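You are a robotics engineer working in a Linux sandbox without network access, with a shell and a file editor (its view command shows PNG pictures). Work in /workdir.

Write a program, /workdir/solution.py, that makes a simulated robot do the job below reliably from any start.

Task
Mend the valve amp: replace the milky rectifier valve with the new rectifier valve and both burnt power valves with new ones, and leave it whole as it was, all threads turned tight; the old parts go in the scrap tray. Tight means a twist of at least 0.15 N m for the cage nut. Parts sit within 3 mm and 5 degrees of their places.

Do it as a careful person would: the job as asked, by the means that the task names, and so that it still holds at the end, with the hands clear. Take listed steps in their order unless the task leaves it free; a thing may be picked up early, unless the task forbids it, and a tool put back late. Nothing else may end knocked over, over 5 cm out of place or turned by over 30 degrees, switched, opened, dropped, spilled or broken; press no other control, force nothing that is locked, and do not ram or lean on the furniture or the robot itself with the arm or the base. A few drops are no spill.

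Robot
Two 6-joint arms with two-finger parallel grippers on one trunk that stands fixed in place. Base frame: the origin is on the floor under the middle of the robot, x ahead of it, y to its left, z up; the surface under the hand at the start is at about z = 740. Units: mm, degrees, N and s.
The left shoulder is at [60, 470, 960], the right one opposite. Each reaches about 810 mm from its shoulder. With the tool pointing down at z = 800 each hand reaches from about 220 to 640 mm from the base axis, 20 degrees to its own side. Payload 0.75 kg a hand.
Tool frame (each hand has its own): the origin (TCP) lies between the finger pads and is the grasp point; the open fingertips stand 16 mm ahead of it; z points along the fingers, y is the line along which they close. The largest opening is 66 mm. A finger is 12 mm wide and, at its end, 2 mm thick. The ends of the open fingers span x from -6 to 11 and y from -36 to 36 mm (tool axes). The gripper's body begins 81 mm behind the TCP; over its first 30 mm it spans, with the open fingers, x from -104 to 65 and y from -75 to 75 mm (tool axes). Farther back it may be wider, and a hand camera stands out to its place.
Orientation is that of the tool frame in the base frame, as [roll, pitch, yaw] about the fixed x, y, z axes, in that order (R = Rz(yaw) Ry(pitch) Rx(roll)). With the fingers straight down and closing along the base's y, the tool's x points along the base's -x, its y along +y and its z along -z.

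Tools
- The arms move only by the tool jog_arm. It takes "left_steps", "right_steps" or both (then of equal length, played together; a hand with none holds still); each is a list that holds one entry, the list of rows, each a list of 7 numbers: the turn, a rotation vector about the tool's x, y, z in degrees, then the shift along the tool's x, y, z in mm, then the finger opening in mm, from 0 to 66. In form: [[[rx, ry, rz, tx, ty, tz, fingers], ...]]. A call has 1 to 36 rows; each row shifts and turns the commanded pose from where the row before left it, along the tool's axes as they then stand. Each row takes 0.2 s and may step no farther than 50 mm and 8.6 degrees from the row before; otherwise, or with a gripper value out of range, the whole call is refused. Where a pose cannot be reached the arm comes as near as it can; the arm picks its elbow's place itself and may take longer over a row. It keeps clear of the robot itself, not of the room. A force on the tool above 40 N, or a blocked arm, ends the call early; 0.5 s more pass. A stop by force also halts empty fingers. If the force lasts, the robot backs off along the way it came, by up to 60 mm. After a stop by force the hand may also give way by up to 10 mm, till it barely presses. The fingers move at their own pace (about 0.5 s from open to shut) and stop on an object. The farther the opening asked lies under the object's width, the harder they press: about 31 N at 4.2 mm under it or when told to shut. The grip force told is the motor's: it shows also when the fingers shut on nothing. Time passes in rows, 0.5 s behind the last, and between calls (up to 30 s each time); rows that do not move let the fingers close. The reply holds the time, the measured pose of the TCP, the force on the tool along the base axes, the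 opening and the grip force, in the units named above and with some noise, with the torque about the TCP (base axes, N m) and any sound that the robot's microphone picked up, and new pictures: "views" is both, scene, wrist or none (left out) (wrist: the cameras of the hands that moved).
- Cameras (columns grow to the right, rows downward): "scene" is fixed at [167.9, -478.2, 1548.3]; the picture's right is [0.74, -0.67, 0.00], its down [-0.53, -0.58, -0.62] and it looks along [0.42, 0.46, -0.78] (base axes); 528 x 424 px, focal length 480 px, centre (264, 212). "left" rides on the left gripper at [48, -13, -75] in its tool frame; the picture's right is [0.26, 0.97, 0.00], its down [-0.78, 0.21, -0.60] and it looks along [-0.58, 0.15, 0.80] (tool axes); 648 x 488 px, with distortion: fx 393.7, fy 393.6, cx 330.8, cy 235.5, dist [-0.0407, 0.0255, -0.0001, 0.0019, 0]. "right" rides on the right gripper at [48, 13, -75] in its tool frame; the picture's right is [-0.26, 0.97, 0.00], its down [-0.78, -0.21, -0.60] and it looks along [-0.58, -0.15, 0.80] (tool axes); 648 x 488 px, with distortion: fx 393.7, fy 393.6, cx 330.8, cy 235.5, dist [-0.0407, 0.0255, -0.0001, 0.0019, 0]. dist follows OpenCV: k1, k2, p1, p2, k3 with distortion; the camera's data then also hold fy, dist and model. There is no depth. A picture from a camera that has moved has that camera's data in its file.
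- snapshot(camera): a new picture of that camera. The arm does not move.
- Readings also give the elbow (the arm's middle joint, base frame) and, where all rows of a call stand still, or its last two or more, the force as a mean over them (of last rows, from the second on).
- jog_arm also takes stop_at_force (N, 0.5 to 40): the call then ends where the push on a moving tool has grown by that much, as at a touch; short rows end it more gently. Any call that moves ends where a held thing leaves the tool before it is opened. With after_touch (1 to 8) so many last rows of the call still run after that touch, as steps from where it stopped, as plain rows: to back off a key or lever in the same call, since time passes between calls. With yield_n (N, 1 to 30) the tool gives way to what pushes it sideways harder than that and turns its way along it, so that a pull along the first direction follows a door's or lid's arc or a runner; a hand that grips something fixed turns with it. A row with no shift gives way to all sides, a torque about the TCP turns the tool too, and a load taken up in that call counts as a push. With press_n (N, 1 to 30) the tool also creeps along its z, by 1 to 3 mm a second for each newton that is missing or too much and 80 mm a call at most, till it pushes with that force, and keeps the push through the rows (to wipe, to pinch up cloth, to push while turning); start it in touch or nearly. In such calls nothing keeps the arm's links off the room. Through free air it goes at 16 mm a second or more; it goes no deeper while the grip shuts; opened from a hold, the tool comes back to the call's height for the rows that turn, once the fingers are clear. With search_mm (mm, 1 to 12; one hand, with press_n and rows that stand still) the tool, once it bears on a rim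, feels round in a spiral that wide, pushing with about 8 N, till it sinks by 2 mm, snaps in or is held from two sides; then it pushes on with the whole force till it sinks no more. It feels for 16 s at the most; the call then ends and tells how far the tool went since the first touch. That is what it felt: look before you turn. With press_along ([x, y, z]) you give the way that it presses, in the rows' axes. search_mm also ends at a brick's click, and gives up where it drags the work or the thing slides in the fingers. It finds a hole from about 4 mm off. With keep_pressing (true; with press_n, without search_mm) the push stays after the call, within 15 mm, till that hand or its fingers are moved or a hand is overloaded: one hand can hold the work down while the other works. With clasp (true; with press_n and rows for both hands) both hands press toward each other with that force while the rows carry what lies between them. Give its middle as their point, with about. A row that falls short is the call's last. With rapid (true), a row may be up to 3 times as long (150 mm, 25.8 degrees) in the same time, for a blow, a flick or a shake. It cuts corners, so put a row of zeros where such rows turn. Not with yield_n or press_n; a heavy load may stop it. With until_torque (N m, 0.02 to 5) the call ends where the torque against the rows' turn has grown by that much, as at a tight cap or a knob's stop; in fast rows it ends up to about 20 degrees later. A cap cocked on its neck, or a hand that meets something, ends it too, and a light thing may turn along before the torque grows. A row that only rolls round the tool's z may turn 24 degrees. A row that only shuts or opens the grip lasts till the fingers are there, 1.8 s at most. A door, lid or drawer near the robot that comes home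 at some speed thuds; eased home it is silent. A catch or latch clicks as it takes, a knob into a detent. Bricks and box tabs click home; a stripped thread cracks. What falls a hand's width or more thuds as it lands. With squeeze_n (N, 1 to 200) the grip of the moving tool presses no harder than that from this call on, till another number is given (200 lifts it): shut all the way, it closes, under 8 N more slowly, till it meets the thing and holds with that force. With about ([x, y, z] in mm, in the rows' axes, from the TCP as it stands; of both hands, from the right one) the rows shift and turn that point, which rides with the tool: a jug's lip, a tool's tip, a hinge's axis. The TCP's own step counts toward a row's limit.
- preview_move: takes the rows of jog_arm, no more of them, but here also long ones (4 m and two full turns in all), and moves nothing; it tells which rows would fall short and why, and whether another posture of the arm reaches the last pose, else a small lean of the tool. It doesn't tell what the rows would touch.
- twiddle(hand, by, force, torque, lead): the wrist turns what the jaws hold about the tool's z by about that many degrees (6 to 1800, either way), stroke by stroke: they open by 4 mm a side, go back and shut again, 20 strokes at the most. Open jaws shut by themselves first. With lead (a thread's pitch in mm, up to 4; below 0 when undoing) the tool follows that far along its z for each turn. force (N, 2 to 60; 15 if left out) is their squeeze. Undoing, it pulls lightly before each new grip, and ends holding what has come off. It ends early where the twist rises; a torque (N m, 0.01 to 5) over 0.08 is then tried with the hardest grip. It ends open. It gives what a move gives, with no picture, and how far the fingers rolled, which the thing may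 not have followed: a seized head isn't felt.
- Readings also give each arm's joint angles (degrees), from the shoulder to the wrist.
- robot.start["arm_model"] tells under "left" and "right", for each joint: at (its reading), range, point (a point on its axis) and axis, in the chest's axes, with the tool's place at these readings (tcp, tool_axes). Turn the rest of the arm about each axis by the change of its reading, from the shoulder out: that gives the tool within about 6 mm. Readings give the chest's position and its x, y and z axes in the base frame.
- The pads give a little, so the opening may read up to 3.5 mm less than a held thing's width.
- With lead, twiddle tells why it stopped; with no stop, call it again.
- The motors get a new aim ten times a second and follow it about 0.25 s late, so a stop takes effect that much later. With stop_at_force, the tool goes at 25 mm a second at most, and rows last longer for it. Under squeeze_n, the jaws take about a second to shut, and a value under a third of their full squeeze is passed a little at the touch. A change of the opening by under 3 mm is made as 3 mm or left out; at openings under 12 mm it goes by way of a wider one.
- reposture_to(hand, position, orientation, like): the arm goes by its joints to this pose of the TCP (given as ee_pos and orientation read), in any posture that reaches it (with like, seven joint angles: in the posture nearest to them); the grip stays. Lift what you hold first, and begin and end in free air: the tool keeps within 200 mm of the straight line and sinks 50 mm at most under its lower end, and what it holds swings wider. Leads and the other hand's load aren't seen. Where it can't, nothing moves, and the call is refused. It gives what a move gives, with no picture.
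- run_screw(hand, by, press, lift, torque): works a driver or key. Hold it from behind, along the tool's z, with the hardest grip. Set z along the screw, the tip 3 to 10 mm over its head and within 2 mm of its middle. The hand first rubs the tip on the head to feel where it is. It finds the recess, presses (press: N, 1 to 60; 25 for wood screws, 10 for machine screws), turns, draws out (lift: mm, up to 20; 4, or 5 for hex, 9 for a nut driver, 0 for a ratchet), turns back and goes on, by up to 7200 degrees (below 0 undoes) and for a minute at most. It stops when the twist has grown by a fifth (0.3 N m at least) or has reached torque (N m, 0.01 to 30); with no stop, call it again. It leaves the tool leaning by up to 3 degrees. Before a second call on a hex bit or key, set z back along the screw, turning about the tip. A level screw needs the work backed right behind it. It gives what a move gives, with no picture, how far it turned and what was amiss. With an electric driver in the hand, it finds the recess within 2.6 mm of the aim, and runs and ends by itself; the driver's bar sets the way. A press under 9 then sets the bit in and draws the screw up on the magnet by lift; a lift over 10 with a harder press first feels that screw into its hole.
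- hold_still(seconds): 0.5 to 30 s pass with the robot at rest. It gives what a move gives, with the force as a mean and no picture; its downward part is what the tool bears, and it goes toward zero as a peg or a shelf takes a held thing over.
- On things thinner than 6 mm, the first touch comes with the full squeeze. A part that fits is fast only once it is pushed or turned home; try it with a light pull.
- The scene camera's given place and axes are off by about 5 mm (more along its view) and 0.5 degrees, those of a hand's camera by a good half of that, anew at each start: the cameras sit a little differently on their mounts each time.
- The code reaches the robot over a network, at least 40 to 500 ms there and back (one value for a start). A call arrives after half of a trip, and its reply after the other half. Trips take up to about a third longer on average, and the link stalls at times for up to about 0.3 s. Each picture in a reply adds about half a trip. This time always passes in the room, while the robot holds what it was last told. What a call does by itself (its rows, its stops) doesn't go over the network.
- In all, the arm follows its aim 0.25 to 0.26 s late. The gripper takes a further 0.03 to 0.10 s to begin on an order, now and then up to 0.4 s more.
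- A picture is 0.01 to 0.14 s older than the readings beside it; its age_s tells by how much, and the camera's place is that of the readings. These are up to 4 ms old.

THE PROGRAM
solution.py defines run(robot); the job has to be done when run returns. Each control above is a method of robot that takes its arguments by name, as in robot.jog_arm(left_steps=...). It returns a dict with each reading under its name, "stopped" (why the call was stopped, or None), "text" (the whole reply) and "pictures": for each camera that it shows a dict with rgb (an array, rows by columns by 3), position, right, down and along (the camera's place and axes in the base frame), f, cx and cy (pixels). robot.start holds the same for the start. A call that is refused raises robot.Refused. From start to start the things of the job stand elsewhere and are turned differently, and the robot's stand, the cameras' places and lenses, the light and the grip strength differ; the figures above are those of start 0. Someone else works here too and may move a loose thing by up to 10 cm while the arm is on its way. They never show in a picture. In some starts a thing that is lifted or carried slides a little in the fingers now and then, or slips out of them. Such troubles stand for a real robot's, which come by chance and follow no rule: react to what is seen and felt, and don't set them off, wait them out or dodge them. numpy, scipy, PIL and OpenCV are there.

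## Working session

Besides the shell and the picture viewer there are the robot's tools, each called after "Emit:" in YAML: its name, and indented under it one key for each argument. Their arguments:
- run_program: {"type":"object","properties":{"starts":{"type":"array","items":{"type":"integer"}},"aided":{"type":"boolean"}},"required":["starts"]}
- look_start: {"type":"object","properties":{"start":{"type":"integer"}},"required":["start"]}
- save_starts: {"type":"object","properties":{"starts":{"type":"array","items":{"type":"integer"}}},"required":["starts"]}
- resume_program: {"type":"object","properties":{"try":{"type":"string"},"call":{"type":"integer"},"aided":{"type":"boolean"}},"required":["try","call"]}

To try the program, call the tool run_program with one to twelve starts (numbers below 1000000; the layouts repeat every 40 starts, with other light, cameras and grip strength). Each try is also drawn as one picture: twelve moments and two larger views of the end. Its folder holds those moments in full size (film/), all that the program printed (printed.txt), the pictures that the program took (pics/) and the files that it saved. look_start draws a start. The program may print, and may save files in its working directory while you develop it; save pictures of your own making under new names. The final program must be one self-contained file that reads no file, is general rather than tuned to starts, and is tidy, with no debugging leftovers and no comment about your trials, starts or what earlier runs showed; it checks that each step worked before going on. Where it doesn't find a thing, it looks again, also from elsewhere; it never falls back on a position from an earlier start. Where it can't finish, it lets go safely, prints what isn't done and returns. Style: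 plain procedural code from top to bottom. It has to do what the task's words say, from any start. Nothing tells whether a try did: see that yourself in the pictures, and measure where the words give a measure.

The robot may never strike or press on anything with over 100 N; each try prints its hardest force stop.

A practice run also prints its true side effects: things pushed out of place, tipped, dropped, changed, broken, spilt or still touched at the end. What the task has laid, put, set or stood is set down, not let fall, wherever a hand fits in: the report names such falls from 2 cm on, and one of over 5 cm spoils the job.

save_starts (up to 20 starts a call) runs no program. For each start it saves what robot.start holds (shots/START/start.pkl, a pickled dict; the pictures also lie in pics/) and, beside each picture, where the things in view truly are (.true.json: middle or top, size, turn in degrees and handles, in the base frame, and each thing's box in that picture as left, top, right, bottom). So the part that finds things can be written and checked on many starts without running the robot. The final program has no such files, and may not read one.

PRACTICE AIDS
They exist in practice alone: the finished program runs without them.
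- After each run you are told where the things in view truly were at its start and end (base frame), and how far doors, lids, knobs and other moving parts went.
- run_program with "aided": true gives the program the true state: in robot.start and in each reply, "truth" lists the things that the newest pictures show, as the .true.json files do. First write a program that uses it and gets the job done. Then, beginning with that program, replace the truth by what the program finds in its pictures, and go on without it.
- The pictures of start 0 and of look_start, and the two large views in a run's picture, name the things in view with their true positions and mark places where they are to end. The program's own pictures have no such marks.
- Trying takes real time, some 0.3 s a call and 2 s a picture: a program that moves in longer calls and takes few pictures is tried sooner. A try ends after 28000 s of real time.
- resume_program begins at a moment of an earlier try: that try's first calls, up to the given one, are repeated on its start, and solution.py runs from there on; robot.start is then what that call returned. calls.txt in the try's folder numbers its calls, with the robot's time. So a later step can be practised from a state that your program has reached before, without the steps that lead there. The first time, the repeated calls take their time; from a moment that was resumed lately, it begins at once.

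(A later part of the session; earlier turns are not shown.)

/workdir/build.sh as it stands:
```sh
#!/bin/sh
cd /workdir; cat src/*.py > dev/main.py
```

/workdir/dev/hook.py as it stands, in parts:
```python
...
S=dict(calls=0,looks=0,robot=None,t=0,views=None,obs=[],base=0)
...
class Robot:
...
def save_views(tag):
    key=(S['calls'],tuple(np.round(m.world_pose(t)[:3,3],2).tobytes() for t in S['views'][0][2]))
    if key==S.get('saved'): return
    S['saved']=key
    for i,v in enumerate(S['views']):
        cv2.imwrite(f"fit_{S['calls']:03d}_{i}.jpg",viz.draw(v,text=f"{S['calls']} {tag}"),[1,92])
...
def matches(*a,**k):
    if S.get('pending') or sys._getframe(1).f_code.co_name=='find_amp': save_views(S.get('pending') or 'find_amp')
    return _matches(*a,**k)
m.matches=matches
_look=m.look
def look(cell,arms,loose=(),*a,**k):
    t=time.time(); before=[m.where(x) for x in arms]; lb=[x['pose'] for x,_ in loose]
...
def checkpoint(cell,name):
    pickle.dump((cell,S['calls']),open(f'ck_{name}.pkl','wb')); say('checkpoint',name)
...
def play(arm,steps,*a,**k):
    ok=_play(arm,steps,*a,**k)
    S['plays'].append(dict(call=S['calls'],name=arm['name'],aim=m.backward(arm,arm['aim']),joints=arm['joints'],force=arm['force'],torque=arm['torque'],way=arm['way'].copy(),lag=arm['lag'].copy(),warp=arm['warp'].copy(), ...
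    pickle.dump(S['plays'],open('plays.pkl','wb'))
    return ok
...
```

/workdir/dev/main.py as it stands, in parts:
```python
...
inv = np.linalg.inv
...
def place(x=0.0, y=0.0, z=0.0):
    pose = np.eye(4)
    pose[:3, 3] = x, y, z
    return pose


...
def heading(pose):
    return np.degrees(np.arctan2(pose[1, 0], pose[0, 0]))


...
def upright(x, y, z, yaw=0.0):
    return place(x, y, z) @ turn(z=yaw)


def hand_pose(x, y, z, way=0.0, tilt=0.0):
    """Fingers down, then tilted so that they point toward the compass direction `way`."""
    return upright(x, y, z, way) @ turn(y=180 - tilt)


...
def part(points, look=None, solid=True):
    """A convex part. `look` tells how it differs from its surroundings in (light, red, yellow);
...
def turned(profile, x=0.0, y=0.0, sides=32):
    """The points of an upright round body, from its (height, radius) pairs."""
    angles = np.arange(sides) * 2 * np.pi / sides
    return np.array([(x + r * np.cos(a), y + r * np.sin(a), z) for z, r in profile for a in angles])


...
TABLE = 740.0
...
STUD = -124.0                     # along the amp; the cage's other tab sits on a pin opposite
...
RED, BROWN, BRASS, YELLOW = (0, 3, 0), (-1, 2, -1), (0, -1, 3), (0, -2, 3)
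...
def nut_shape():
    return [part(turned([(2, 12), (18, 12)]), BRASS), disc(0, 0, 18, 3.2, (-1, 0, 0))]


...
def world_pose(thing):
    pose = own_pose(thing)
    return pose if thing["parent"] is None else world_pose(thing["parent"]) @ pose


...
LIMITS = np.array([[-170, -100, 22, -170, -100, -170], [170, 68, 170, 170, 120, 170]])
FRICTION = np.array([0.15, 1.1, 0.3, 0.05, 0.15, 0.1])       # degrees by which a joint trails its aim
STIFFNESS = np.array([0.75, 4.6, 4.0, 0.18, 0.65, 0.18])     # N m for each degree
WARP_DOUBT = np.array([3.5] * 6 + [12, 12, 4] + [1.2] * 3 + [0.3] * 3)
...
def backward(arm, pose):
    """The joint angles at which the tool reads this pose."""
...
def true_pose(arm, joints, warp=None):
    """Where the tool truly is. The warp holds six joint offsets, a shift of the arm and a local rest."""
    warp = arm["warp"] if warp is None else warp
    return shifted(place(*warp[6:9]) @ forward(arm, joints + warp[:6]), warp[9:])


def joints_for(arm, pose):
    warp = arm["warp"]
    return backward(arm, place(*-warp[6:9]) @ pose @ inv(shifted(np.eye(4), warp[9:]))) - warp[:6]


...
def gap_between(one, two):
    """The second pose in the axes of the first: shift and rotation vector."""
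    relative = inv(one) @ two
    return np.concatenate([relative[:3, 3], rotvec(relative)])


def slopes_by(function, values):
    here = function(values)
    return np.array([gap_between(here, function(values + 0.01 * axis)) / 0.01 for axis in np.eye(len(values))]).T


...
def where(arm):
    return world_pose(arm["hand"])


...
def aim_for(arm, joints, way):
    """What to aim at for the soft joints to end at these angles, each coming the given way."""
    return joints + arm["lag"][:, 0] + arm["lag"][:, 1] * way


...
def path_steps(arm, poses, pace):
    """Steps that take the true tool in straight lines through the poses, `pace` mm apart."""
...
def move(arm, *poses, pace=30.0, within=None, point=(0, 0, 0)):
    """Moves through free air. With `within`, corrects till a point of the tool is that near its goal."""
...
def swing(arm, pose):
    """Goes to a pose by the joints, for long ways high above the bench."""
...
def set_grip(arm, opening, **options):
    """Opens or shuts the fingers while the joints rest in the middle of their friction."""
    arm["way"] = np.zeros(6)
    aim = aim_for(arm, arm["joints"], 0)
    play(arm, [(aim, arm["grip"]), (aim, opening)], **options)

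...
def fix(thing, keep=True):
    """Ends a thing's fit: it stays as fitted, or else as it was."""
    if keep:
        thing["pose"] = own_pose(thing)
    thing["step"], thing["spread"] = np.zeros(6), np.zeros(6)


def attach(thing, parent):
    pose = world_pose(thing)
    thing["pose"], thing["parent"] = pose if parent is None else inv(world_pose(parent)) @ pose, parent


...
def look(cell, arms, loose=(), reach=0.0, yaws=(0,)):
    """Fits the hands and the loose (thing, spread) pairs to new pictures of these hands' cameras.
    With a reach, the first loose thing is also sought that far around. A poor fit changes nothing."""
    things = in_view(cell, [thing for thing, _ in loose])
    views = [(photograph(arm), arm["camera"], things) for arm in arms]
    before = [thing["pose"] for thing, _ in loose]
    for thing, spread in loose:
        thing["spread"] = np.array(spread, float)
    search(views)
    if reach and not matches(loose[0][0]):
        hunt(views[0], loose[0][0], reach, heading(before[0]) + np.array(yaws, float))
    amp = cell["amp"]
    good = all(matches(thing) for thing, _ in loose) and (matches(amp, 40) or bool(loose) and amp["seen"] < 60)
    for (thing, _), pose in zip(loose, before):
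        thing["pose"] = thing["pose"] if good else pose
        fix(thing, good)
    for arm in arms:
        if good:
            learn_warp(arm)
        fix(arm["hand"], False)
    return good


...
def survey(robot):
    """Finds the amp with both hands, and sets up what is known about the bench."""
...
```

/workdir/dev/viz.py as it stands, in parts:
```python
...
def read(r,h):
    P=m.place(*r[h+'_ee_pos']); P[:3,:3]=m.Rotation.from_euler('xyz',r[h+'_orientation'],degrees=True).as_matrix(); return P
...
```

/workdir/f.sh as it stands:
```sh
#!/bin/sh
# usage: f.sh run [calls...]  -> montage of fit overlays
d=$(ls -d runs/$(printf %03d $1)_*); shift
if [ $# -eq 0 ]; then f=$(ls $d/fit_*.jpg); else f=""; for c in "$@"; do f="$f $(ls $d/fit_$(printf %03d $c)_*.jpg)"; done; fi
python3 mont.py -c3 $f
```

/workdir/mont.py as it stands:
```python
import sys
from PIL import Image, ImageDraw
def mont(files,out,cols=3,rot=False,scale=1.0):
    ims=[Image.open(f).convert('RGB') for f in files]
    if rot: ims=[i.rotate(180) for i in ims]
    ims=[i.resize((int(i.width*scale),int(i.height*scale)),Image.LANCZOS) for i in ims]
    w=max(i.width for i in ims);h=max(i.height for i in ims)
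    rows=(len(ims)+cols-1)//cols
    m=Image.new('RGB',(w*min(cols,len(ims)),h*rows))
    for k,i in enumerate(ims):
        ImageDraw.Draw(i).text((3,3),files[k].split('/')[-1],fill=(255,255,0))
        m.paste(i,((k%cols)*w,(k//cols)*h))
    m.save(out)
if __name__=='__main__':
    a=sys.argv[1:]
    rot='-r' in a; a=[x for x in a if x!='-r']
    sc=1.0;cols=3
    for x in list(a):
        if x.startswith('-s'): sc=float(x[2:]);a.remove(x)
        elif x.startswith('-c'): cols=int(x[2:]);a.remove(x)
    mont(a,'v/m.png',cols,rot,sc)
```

```bash
cd /workdir
python3 - <<'E'
p='src/d_arm.py';s=open(p).read()
s=s.replace("np.array([0.75, 4.6, 4.0, 0.18, 0.65, 0.18])     ","np.array([2.75, 4.5, 6.3, 1.0, 2.6, 1.0])        ")
s=s.replace("FRICTION = np.array([0.15, 1.1, 0.3, 0.05, 0.15, 0.1])       ","FRICTION = np.array([0.15, 1.0, 0.3, 0.05, 0.15, 0.1])       ")
s+='''

def push(arm, pose, force, point=(0, 0, 0)):
    """Aims so that the tool, held at this pose, bears on a point of it with a force (base axes)."""
    joints = joints_for(arm, pose)
    slopes = slopes_by(lambda values: true_pose(arm, values) @ place(*point), joints)[:3]
    give = np.degrees(slopes.T @ pose[:3, :3].T @ force) / 1000 / STIFFNESS
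    goal, start = aim_for(arm, joints, np.clip(give / 0.3, -1, 1)) + give, backward(arm, arm["aim"])
    arm["way"] = np.zeros(6)
    return play(arm, [(aim, arm["grip"]) for aim in np.linspace(start, goal, 5)[1:]], rest=3)


def lower(arm, pose, most=15.0):
    """Lowers the hand past the pose at which it should touch down, till it does."""
    for depth in np.arange(0, most + 1, 3.0):
        goal = place(z=-depth) @ pose
        play(arm, path_steps(arm, [goal], 5.0), rest=3)
        if where(arm)[2, 3] > goal[2, 3] + 2 and arm["force"][2] > 2.5:
            return True
    return False
'''
open(p,'w').write(s)
p='src/b_shapes.py';s=open(p).read()
s=s.replace("part(turned([(2, 12), (18, 12)]), BRASS)","part(turned([(6, 12), (18, 12)]), BRASS)")
open(p,'w').write(s)
p='src/e_look.py';s=open(p).read()
s=s.replace('''    amp = cell["amp"]
    good = all(matches(thing) for thing, _ in loose) and (matches(amp, 40) or bool(loose) and amp["seen"] < 60)
''','''    hits = sum(thing["match"] * thing["seen"] for thing in things)
    good = all([matches(thing) for thing, _ in loose]) and hits > max(30, sum(thing["seen"] for thing in things) / 2)
''')
open(p,'w').write(s)
p='dev/hook.py';s=open(p).read()
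s=s.replace("_look=m.look\n","_fix=m.fix\ndef fix(*a,**k):\n    if S.get('pending'): save_views(S['pending']); S['pending']=None\n    return _fix(*a,**k)\nm.fix=fix\n_look=m.look\n")
s=s.replace("if S.get('pending') or sys._getframe(1).f_code.co_name=='find_amp': save_views(S.get('pending') or 'find_amp')","if sys._getframe(1).f_code.co_name=='find_amp': save_views('find_amp')")
open(p,'w').write(s)
E
cat > src/f_job.py <<'E'

# ---------------------------------------------------------------- the job

NUT_GRIP = hand_pose(0, 0, 11, 90, 15) @ place(-2, 0, -10)
CAGE_GRIP = hand_pose(0, 0, 112, 90, 40) @ place(-3.5, 0, -8)
ON_TABLE = (4, 4, 0, 0, 0, 2)
IN_HAND = (1.5, 1.5, 1.5, 2, 2, 2)


def up(pose, height):
    return place(z=height) @ pose


def park(arm):
    swing(arm, hand_pose(300, 300 * arm["side"], 1050))


def twirl(arm, pose, way, strokes):
    """Turns the nut by strokes of the wrist; way 1 tightens. The hand ends open."""
    aim, half = aim_for(arm, joints_for(arm, pose), 0), np.eye(6)[5] * 30 * way
    stroke = [(aim - half, 33), (aim - half, 33), (aim - half, 0), (aim + half, 0), (aim + half, 0), (aim + half, 33)]
    play(arm, stroke * strokes + [(aim, 33)])


def take_nut_off(cell):
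    right, nut, amp = cell["right"], cell["nut"], cell["amp"]["pose"]
    grip = world_pose(nut) @ NUT_GRIP
    for height in (120, 45):
        move(right, up(grip, height), within=3)
        look(cell, [right])
    set_grip(right, 36)
    move(right, grip, pace=10, within=1.2)
    for turns in range(1, 13):
        twirl(right, grip, -1, 8)
        set_grip(right, 0)
        held = where(right)
        push(right, held, (0, 0, 8))
        rise = where(right)[2, 3] - held[2, 3]
        print(turns, round(rise, 1), right["force"], right["gap"])
        if rise > 4:
            break
        grip = up(grip, 1)
        set_grip(right, 33)
        move(right, grip, pace=10, within=1.5)
    nut["pose"], nut["parent"] = inv(NUT_GRIP), right["hand"]
    move(right, up(grip, 30), pace=10)
    look(cell, [right], [(nut, (1.5, 1.5, 1.5, 2, 2, 0))])
    spot = amp @ place(-130, -60, 0) @ inv(nut["pose"])
    move(right, amp @ place(-110, STUD, 90) @ NUT_GRIP, up(spot, 90), up(spot, 12))
    print(lower(right, spot), gap_between(spot, where(right)))
    set_grip(right, 50)
    attach(nut, None)
    nut["pose"] = upright(*nut["pose"][:2, 3], TABLE, heading(amp))
    move(right, up(spot, 60), pace=15)
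    set_grip(right, 66)
    look(cell, [right], [(nut, (3, 3, 0, 0, 0, 0))])
    move(right, up(spot, 200))


def take_cage_off(cell):
    right, cage, amp = cell["right"], cell["cage"], cell["amp"]["pose"]
    grip = world_pose(cage) @ CAGE_GRIP
    move(right, up(grip, 70) @ place(z=-30), within=3)
    look(cell, [right], [(cage, (1, 1, 0, 0, 0, 0.5))])
    grip = world_pose(cage) @ CAGE_GRIP
    set_grip(right, 40)
    move(right, up(grip, 25), grip, pace=10, within=1.2)
    set_grip(right, 0)
    print("gap", right["gap"])
    attach(cage, right["hand"])
    move(right, up(grip, 30), pace=5)
    print(gap_between(up(grip, 30), where(right)), right["force"])
    look(cell, [cell["left"], right], [(cage, IN_HAND)])
    move(right, up(grip, 110), pace=10)
    spot = amp @ place(-230, 0, 0) @ inv(cage["pose"])
    move(right, up(spot, 165), up(spot, 15))
    print(lower(right, spot), gap_between(spot, where(right)))
    set_grip(right, 50)
    attach(cage, None)
    cage["pose"] = upright(*cage["pose"][:2, 3], TABLE, heading(cage["pose"]))
    move(right, up(spot, 70), pace=15)
    set_grip(right, 66)
    look(cell, [right], [(cage, ON_TABLE)])
    move(right, up(spot, 160))
E
./build.sh; cat > solution.py <<'E'
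import sys; sys.path.insert(0,'/workdir/dev')
import hook; from hook import say,checkpoint,rel,truth
from main import *
def run(robot):
    robot=hook.Robot(robot)
    cell=survey(robot); A=cell['amp']['pose']; R=cell['right']; L=cell['left']
    move(L,A@hand_pose(-150,130,230,-30,20)); look(cell,[L])
    checkpoint(cell,'survey')
    take_nut_off(cell)
    checkpoint(cell,'nutoff')
    take_cage_off(cell)
    park(R)
    checkpoint(cell,'cageoff')
E
```

```text
(no output)
```

Emit:
run_program:
  starts: [0]
  aided: true

```text
start 0: the program crashed; ended at 485 s after 125 calls; force stops 0; side effects: none; picture: runs/016_start0/film.png
truly, at the start (base frame, mm): valve cage middle [501.0, -50.0, 854.0], turned -90.0 degrees; new rectifier valve middle [547.0, -287.0, 789.0], turned -77.0 degrees; new power valve middle [484.0, -302.0, 785.0], turned -77.0 degrees; new power valve middle [422.0, -316.0, 785.0], turned -77.0 degrees; cage nut middle [501.0, -174.0, 806.0], turned -90.0 degrees; milky rectifier valve middle [501.0, 7.0, 841.0], turned -90.0 degrees; burnt power valve middle [501.0, -50.0, 837.0], turned -90.0 degrees; burnt power valve middle [501.0, -107.0, 837.0], turned -90.0 degrees; scrap tray top [537.0, 230.0, 744.0], turned -90.0 degrees; valve holder middle [484.0, -302.0, 748.0], turned -77.0 degrees; valve amplifier middle [540.0, -50.0, 800.0], turned -90.0 degrees
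truly, at the end (base frame, mm): valve cage middle [490.0, -46.0, 862.0], turned -92.0 degrees; new rectifier valve middle [547.0, -287.0, 789.0], turned -77.0 degrees; new power valve middle [484.0, -302.0, 785.0], turned -77.0 degrees; new power valve middle [422.0, -316.0, 785.0], turned -77.0 degrees; cage nut middle [494.0, -172.0, 821.0], turned 57.0 degrees; milky rectifier valve middle [500.0, 8.0, 841.0], turned -91.0 degrees; burnt power valve middle [500.0, -49.0, 837.0], turned -91.0 degrees; burnt power valve middle [499.0, -106.0, 837.0], turned -91.0 degrees; scrap tray top [537.0, 230.0, 744.0], turned -90.0 degrees; valve amplifier middle [539.0, -50.0, 800.0], turned -91.0 degrees; scrap tray middle [537.0, 230.0, 755.0], turned -90.0 degrees; leaflet middle [795.0, -37.0, 873.0], turned -92.0 degrees; valve holder middle [484.0, -302.0, 748.0], turned -77.0 degrees; thumb nut middle [527.0, -385.0, 748.0], turned -90.0 degrees; tailpiece spacer middle [472.0, -385.0, 746.0], turned -90.0 degrees; tone knob middle [582.0, -385.0, 750.0], turned -90.0 degrees
[8] checkpoint survey
1 0.1 [ -3.   -1.8 -10.6] 22.8
2 0.2 [ -3.6  -2.1 -11.9] 22.8
3 0.2 [  0.9   0.3 -10.3] 22.8
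4 0.2 [-3.1 -2.1 -9.2] 22.8
5 0.5 [ -2.8  -0.9 -17.6] 22.8
6 1.0 [-1.9 -2.  -2.8] 22.8
7 2.2 [-3.6 -3.2 -3.6] 22.8
8 2.2 [-3.1 -2.4 -2.1] 22.8
9 2.7 [-3.9 -3.1 -3.9] 21.3
10 2.1 [-2.1 -3.  -2.6] 22.8
11 1.7 [-2.  -2.5 -3.1] 22.8
12 3.1 [-1.2 -1.8 -3.7] 22.4
[103] look failed in take_nut_off
True [ 0.7 -0.7  1.4  0.1 -0.1  0.2]
[111] look failed in take_nut_off
[112] checkpoint nutoff
gap 13.6
[ 7.   0.1  5.9 -0.5  0.5  0.5] [ 0.6  0.8 -5.1]
Traceback (most recent call last):
  File "solution.py", line 11, in run
    take_cage_off(cell)
    ~~~~~~~~~~~~~^^^^^^
  File "/workdir/dev/main.py", line 846, in take_cage_off
    move(right, up(grip, 110), pace=10)
    ~~~~^^^^^^^^^^^^^^^^^^^^^^^^^^^^^^^
  File "/workdir/dev/main.py", line 607, in move
    raise Trouble(f"the {arm['name']} arm met something on its way")
main.Trouble: the right arm met something on its way
```

```bash
cd /workdir/dev; python3 - <<'E'
import pickle,numpy as np
np.set_printoptions(precision=2,suppress=True,linewidth=200)
P=pickle.load(open('../runs/016_start0/plays.pkl','rb'))
for a,p in zip(P,P[1:]):
    if 18<p['call']<62 or p['call']>98: print(p['call'],p['caller'][:8],(p['aim']-p['joints'])[[0,1,2,4]],'dq',(p['joints']-a['joints'])[[0,1,2,4]],p['force'],p['lag'][1],p['lag'][2])
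E
cd ..; ./f.sh 16 103 111 115 
```

```text
19 push [ 0.04 -2.22 -0.5  -0.51] dq [-0.01 -0.02  0.01  0.01] [ -3.01  -1.83 -10.58] [-0.43  0.87] [0.2  0.33]
20 set_grip [ 0.03 -0.43  0.2  -0.42] dq [-0.   -0.    0.01 -0.  ] [-0.55 -0.34 -0.07] [-0.43  0.87] [0.2  0.33]
21 move [ 0.06 -1.5   0.11 -0.37] dq [ 0.01 -0.03 -0.36  0.61] [ 0.93  0.6  -0.93] [-0.43  0.87] [0.2  0.33]
24 twirl [-0.07 -0.66  0.09  0.11] dq [ 0.13 -0.07  0.45 -0.71] [ 0.51  0.63 -0.23] [-0.53  0.96] [0.29 0.3 ]
25 set_grip [ 0.01 -0.5   0.25 -0.45] dq [ 0.02 -0.02  0.04 -0.03] [-3.26 -2.12  0.15] [-0.53  0.96] [0.29 0.3 ]
26 push [ 0.03 -2.4  -0.36 -0.62] dq [-0.   -0.02 -0.01  0.06] [ -3.65  -2.09 -11.86] [-0.53  0.96] [0.29 0.3 ]
27 set_grip [ 0.02 -0.49  0.07 -0.05] dq [ 0.01 -0.04  0.22 -0.43] [ 2.47  1.39 -0.08] [-0.53  0.96] [0.29 0.3 ]
28 move [-0.17 -1.62 -0.39  0.01] dq [-0.06 -0.02 -0.1   0.8 ] [-0.73 -0.39 -1.59] [-0.53  0.96] [0.29 0.3 ]
29 move [-0.09 -1.7  -0.36  0.03] dq [-0.11  0.01 -0.19  0.11] [-0.54  0.   -1.93] [-0.57  0.99] [0.17 0.33]
30 move [ 0.19 -1.67 -0.39  0.02] dq [ 0.01 -0.08 -0.04  0.08] [ 1.63  0.62 -2.04] [-0.6   1.01] [0.11 0.34]
33 twirl [ 0.   -0.57 -0.1  -0.06] dq [ 0.05 -0.11 -0.01 -0.06] [ 0.49  0.38 -0.06] [-0.62  1.01] [0.06 0.34]
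34 set_grip [ 0.04 -0.59  0.   -0.16] dq [-0.01 -0.03  0.06 -0.09] [2.08 0.31 2.62] [-0.62  1.01] [0.06 0.34]
35 push [ 0.07 -2.5  -0.75 -0.28] dq [-0.04 -0.06  0.1  -0.05] [  0.88   0.34 -10.27] [-0.62  1.01] [0.06 0.34]
36 set_grip [-0.01 -0.64  0.13 -0.32] dq [ 0.04  0.02 -0.07  0.07] [ 0.99  0.51 -0.38] [-0.62  1.01] [0.06 0.34]
37 move [ 0.02 -0.63 -0.32 -0.05] dq [-0.02  0.05 -0.23  0.37] [-2.37 -0.96 -0.72] [-0.62  1.01] [0.06 0.34]
40 twirl [-0.07 -0.55 -0.06 -0.06] dq [ 0.1  -0.08  0.07 -0.18] [-0.57 -0.13  0.11] [-0.62  1.01] [0.05 0.34]
41 set_grip [ 0.03 -0.65  0.11 -0.36] dq [ 0.    0.03 -0.06  0.12] [-1.96  0.05  0.  ] [-0.62  1.01] [0.05 0.34]
42 push [ 0.04 -2.54 -0.66 -0.38] dq [-0.01 -0.02  0.    0.06] [-3.13 -2.08 -9.17] [-0.62  1.01] [0.05 0.34]
43 set_grip [-0.01 -0.59 -0.15  0.14] dq [ 0.04 -0.04  0.2  -0.38] [ 2.2   0.88 -0.08] [-0.62  1.01] [0.05 0.34]
44 move [-0.07 -0.65 -0.47  0.23] dq [-0.18  0.03 -0.11  0.23] [-1.51 -0.12 -0.63] [-0.62  1.01] [0.05 0.34]
47 twirl [ 0.06 -0.51 -0.09 -0.06] dq [ 0.02 -0.14 -0.09  0.2 ] [ 1.53  0.79 -0.04] [-0.62  1.01] [-0.    0.35]
48 set_grip [-0.02 -0.7   0.18 -0.45] dq [ 0.06  0.07 -0.18  0.3 ] [-2.11 -1.    0.02] [-0.62  1.01] [-0.    0.35]
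49 push [ 0.07 -2.55 -0.63 -0.45] dq [-0.02 -0.01 -0.08  0.22] [ -2.78  -0.91 -17.61] [-0.62  1.01] [-0.    0.35]
50 set_grip [-0.01 -0.6   0.15 -0.33] dq [ 0.05 -0.02 -0.15  0.18] [-2.52 -1.22 -0.81] [-0.62  1.01] [-0.    0.35]
51 move [-0.15 -0.58  0.49 -0.44] dq [-0.01 -0.07  0.15 -0.39] [1.94 0.97 0.23] [-0.62  1.01] [-0.    0.35]
54 twirl [-0.12 -0.56 -0.03  0.04] dq [ 0.09 -0.02  0.23 -0.32] [1.54 0.89 0.3 ] [-0.62  1.01] [0.05 0.36]
55 set_grip [ 0.03 -0.62  0.04 -0.18] dq [-0. -0.  0. -0.] [-0.6  -0.86 -0.04] [-0.62  1.01] [0.05 0.36]
56 push [ 0.13 -2.51 -0.61 -0.49] dq [-0.11 -0.06 -0.08  0.22] [-1.93 -2.03 -2.75] [-0.62  1.01] [0.05 0.36]
57 set_grip [ 0.01 -0.56 -0.   -0.16] dq [ 0.01 -0.06  0.05 -0.02] [-1.31 -0.67 -0.35] [-0.62  1.01] [0.05 0.36]
58 move [-0.19  0.43 -0.18 -0.03] dq [ 0.03  0.05 -0.23  0.2 ] [-3.2  -1.6   0.47] [-0.62  1.01] [0.05 0.36]
61 twirl [ 0.02 -0.6   0.03 -0.07] dq [-0.1   0.03  0.19 -0.17] [ 0.97  0.35 -0.06] [-0.61  1.02] [0.09 0.36]
99 push [ 0.08 -2.53 -0.21 -0.73] dq [-0.09 -0.06 -0.51  0.69] [-1.25 -1.84 -3.71] [-0.64  1.02] [-0.01  0.35]
100 set_grip [-0.03 -0.61 -0.   -0.03] dq [ 0.02 -0.03 -0.    0.06] [-0.68 -0.36 -0.41] [-0.64  1.02] [-0.01  0.35]
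101 move [-0.04  0.48  0.12 -0.04] dq [ 0.03 -0.02  0.41 -0.78] [0.81 0.02 1.52] [-0.64  1.02] [-0.01  0.35]
102 move [ 0.01 -2.02 -0.32  0.05] dq [-0.05 -2.08 -1.93  4.31] [ 0.55  0.05 -2.34] [-0.61  1.02] [-0.08  0.35]
104 move [-0.24  0.72  0.55 -0.28] dq [ 16.05  -2.89  23.86 -24.81] [0.54 0.55 1.47] [-0.77  1.06] [-0.04  0.34]
105 lower [-0.27  0.76  0.46 -0.52] dq [-0.49  1.75  0.26 -1.33] [0.36 0.48 1.47] [-0.59  1.09] [0.14 0.35]
106 lower [-0.03  0.69  0.17 -0.54] dq [ 0.02  0.47 -0.07 -0.35] [-1.73 -2.91  4.45] [-0.59  1.09] [0.14 0.35]
107 lower [-0.04  1.11  0.08 -0.68] dq [ 0.01 -0.01  0.08 -0.23] [-3.5  -6.19 10.16] [-0.59  1.09] [0.14 0.35]
108 set_grip [-0.27 -0.52  0.11 -0.43] dq [ 0.02 -0.08  0.03  0.34] [-1.01  0.58  0.86] [-0.59  1.09] [0.14 0.35]
109 move [ 0.05 -1.84 -0.31  0.2 ] dq [-0.11 -7.47 -0.86  7.87] [ 0.23  0.16 -2.56] [-0.59  1.09] [0.14 0.35]
110 set_grip [-0.17 -0.63  0.09 -0.18] dq [-0.02 -0.05 -0.    0.17] [ 0.66  0.89 -0.85] [-0.68  1.1 ] [0.09 0.35]
112 move [ 0.08 -1.69 -0.36  0.16] dq [  0.06 -11.96 -10.95  21.97] [ 0.57  0.22 -2.02] [-0.68  1.1 ] [0.09 0.35]
113 move [-0.15  0.61 -0.59  0.12] dq [-13.06  16.98 -28.33   3.48] [-4.57 -2.88 -0.92] [-0.62  1.09] [0.03 0.35]
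115 set_grip [ 0.01 -0.67  0.09 -0.29] dq [-0.05 -0.06 -0.02  0.17] [-1.29 -0.61 -0.75] [-0.53  1.1 ] [-0.18  0.35]
116 move [-0.04  0.34  0.56 -0.56] dq [  2.25   6.29   6.98 -12.39] [0.65 0.02 1.64] [-0.53  1.1 ] [-0.18  0.35]
117 move [-0.19 -1.95  0.34 -0.21] dq [-0.17 -0.03  0.48 -0.58] [ 4.22  2.87 -0.15] [-0.66  1.1 ] [0.06 0.37]
118 move [ 0.   -1.97 -0.38  0.23] dq [ 0.09 -0.08 -0.05  0.01] [ 2.19  1.29 -1.73] [-0.75  1.11] [0.02 0.37]
119 move [-0.11 -1.97 -0.01 -0.21] dq [-0.02 -0.05 -0.02  0.53] [ 1.95  1.13 -1.54] [-0.79  1.12] [0.   0.37]
120 move [-0.13 -1.96  0.03 -0.38] dq [ 0.02 -0.03 -0.04 -0.3 ] [ 2.61  1.71 -0.94] [-0.81  1.12] [0.   0.37]
121 set_grip [-0.08 -0.8   0.08 -0.23] dq [-0.02 -0.01 -0.07  0.04] [-1.21 -0.36 -0.12] [-0.82  1.12] [0.   0.37]
122 move [ 0.02 -2.62 -0.69  0.07] dq [-0.13 -1.03 -2.43  3.38] [ 0.59  0.81 -5.13] [-0.82  1.12] [0.   0.37]
125 move [0. 0. 0. 0.] dq [-0.04 -2.12 -5.17  5.07] [ 0.8  0.4 -2.7] [-1.05  1.13] [-0.13  0.38]ls: cannot access 'runs/016_start0/fit_115_*.jpg': No such file or directory
```

```bash
cd /workdir; ls; ls dev src runs; cat build.sh; wc -l src/*.py dev/*.py
```

```text
build.sh
dev
f.sh
mont.py
pics
runs
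shots
solution.py
src
start0
tab.py
v
dev:
__pycache__
amp1.py
amp2.py
ba0.py
cams0.pkl
cams1.pkl
corr1.py
data.py
dims.pkl
fing.py
fing2.py
fing3.py
hook.py
hull.py
kin.py
main.py
models.py
rig.py
scan.py
stiff.py
t_find.py
t_kin.py
viz.py

runs:
002_start1
004_start0
005_start0
006_start0
007_start1
008_start0
009_start0
010_start0
011_start0
012_start0
013_start0
014_start0
015_start0
016_start0

src:
a_geom.py
b_shapes.py
c_vision.py
d_arm.py
e_look.py
f_job.py
#!/bin/sh
cd /workdir; cat src/*.py > dev/main.py
    92 src/a_geom.py
    77 src/b_shapes.py
   279 src/c_vision.py
   201 src/d_arm.py
   123 src/e_look.py
    84 src/f_job.py
    29 dev/amp1.py
    21 dev/amp2.py
    44 dev/ba0.py
    13 dev/corr1.py
    29 dev/data.py
    27 dev/fing.py
    32 dev/fing2.py
    24 dev/fing3.py
    86 dev/hook.py
    28 dev/hull.py
    43 dev/kin.py
   856 dev/main.py
    60 dev/models.py
    36 dev/rig.py
    20 dev/scan.py
    14 dev/stiff.py
    19 dev/t_find.py
     7 dev/t_kin.py
    75 dev/viz.py
  2319 total
```

```bash
cd /workdir; cat src/a_geom.py src/b_shapes.py
```

```text
import cv2
import numpy as np
from scipy.spatial import ConvexHull
from scipy.spatial.transform import Rotation

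# ---------------------------------------------------------------- poses (4 x 4, mm and degrees)

inv = np.linalg.inv
norm = np.linalg.norm


def place(x=0.0, y=0.0, z=0.0):
    pose = np.eye(4)
    pose[:3, 3] = x, y, z
    return pose


def turn(x=0.0, y=0.0, z=0.0):
    """The pose of a rotation vector."""
    pose = np.eye(4)
    pose[:3, :3] = cv2.Rodrigues(np.radians([x, y, z], dtype=float))[0]
    return pose


def rotvec(matrix):
    return Rotation.from_matrix(matrix[:3, :3]).as_rotvec(degrees=True)


def shifted(pose, step):
    """The pose shifted and turned by six numbers in its own axes."""
    return pose @ place(*step[:3]) @ turn(*step[3:])


def carry(pose, points):
    return np.asarray(points, float) @ pose[:3, :3].T + pose[:3, 3]


def heading(pose):
    return np.degrees(np.arctan2(pose[1, 0], pose[0, 0]))


def lean(pose):
    return np.degrees(np.arccos(np.clip(pose[2, 2], -1, 1)))


def upright(x, y, z, yaw=0.0):
    return place(x, y, z) @ turn(z=yaw)


def hand_pose(x, y, z, way=0.0, tilt=0.0):
    """Fingers down, then tilted so that they point toward the compass direction `way`."""
    return upright(x, y, z, way) @ turn(y=180 - tilt)


# ---------------------------------------------------------------- shapes: things are sets of convex parts

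def part(points, look=None, solid=True):
    """A convex part. `look` tells how it differs from its surroundings in (light, red, yellow);
    (0, 0, 0) accepts any contrast, and a part without a look only hides what is behind it."""
    points = np.asarray(points, float)
    hull = ConvexHull(points)
    planes = hull.equations
    one, corner = np.divmod(np.arange(hull.neighbors.size), 3)
    two = hull.neighbors.ravel()
    crease = (one < two) & (norm(planes[one] - planes[two], axis=1) > 1e-6)
    one, two, corner = one[crease], two[crease], corner[crease]
    ends = np.stack([hull.simplices[one, (corner + 1) % 3], hull.simplices[one, (corner + 2) % 3]], 1)
    return dict(points=points, ends=ends, one=planes[one], two=planes[two], look=look,
                planes=np.unique(planes.round(6), axis=0) if solid else None)


def box(xs, ys, zs, rounding=0.0):
    """The corner points of a box, which may have rounded edges."""
    signs = np.array([(i, j, k) for i in (-1, 1) for j in (-1, 1) for k in (-1, 1)])
    spans = np.array([xs, ys, zs], float)
    middle, half = spans.mean(1), np.ptp(spans, axis=1) / 2
    if not rounding:
        return middle + signs * half
    ways = np.array([(i, j, k) for i in (0, 1) for j in (0, 1) for k in (0, 1)][1:], float)
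    ways /= norm(ways, axis=1)[:, None]
    return (middle + signs[:, None] * (half - rounding + rounding * ways)).reshape(-1, 3)


def turned(profile, x=0.0, y=0.0, sides=32):
    """The points of an upright round body, from its (height, radius) pairs."""
    angles = np.arange(sides) * 2 * np.pi / sides
    return np.array([(x + r * np.cos(a), y + r * np.sin(a), z) for z, r in profile for a in angles])


def dome(top, radius, height):
    return [(top - height + height * np.sin(a), radius * np.cos(a)) for a in np.radians([0, 18, 36, 54, 72, 85])]


# ---------------------------------------------------------------- the things of the job and the hands

TABLE = 740.0
DECK = 54.0                       # the amp's top, over the table
SOCKETS = (57.0, 0.0, -57.0)      # along the amp, from its middle; the first takes the rectifier
STUD = -124.0                     # along the amp; the cage's other tab sits on a pin opposite
SEATED = 56.0                     # a valve's foot in its socket, over the table
SLOTS = (64.0, 0.0, -64.0)        # along the holder; the first holds the rectifier
VALVES = dict(rectifier=dict(height=90.0, glass=16.3, base=17.5), power=dict(height=82.0, glass=14.5, base=16.0))
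KINDS = ("rectifier", "power", "power")

ANY, DARK, PALE = (0, 0, 0), (-1, -1, -1), (1, -2, 0)
RED, BROWN, BRASS, YELLOW = (0, 3, 0), (-1, 2, -1), (0, -1, 3), (0, -2, 3)


def disc(x, y, z, radius, look):
    return part(turned([(z - 0.1, radius), (z, radius)], x, y), look, solid=False)


def amp_shape():
    """Origin on the table under the middle socket; x points away from the front panel."""
    parts = [part(box((-44, 135.5), (-150, 150), (8.5, DECK), 2)),
             part(box((-43, 135.5), (-150, 150), (8.5, DECK), 2), RED, solid=False),
             part(box((-43.8, -43.7), (-148.6, 148.6), (9.6, 52.8)), (1, -2, 1), solid=False),
             part(box((87, 117), (66, 138), (DECK, 120), 1), DARK),
             part(box((87, 117), (-138, -72), (DECK, 109.5), 1), DARK),
             part(box((74, 130), (74, 130), (DECK, 113), 8), DARK),
             part(box((74, 130), (-130, -80), (DECK, 102), 8), DARK)]
    for y, z, radius in ((32, 105.3, 14.8), (-8, 101.3, 11.8), (-44, 101.3, 11.8)):
        parts += [disc(104, y, z, radius, PALE), part(turned([(DECK, radius), (z, radius)], 104, y, 12))]
    for y in (-40, 10, 60):
        parts.append(part(carry(place(0, y, 26.2) @ turn(y=-90), turned([(44, 10.7), (58, 8.5)])), (-1, 0, -1)))
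    return parts + [part(turned([(DECK, 14), (68, 14)], 0, y), PALE) for y in SOCKETS]


def cage_shape():
    """Origin in the middle of its underside."""
    return [part(box((-29.1, 29.1), (-88.1, 88.1), (100.1, 100.2)), (1, 0, 0), solid=False),
            part(box((-6.7, 6.7), (-30, 30), (100, 120), 3), DARK),
            part(box((-12, 12), (80, 135), (2.8, 2.9)), PALE, solid=False),
            part(box((-12, 12), (-135, -80), (2.8, 2.9)), PALE, solid=False),
            part(box((-28, 28), (-87, 87), (0, 99)))]


def nut_shape():
    return [part(turned([(6, 12), (18, 12)]), BRASS), disc(0, 0, 18, 3.2, (-1, 0, 0))]


def valve_shape(kind, new):
    """Origin at the foot of its spigot."""
    height, glass, base = VALVES[kind].values()
    parts = [part(turned([(12, base), (32.5, base)]), BROWN if kind == "rectifier" else DARK)]
    if new:
        return parts + [part(turned(dome(height, glass, glass)), ANY), part(turned([(40, 7.4), (58, 7.4)]), (-1, 0, 0))]
    return parts + [part(turned([(32.5, glass)] + dome(height, glass, glass)), PALE if kind == "rectifier" else DARK)]


def holder_shape():
    return [part(box((-94, 94), (-28, 28), (0, 16)), ANY)]


def tray_shape():
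    return [part(box((-75, 75), (-75, 75), (0, 30), 1), YELLOW, solid=False)]


def hand_shape(gap, look=None):
    """In the tool's axes; only the fingers' ends can have a look."""
    parts = [part(box((-35, 17), (-75, 75), (-105, -81))), part(box((-35, 25), (-25, 25), (-220, -105))),
             part(box((-104, -50), (-22, 22), (-140, -95)))]
    for side in (-1, 1):
        def piece(*levels):
            return [(x, side * (gap / 2 + y), z) for z, xs, ys in levels for x in xs for y in ys]
        waist = (-30.65, (-17.4, 18.6), (4.3, 20.9))
        parts += [part(piece((16.3, (-1.2, 8.8), (0, 1.75)), waist), look),
                  part(piece((-30, *waist[1:]), (-47, (-28, 28), (5.5, 26)), (-81, (-20, 20), (6, 26))))]
    return parts
```

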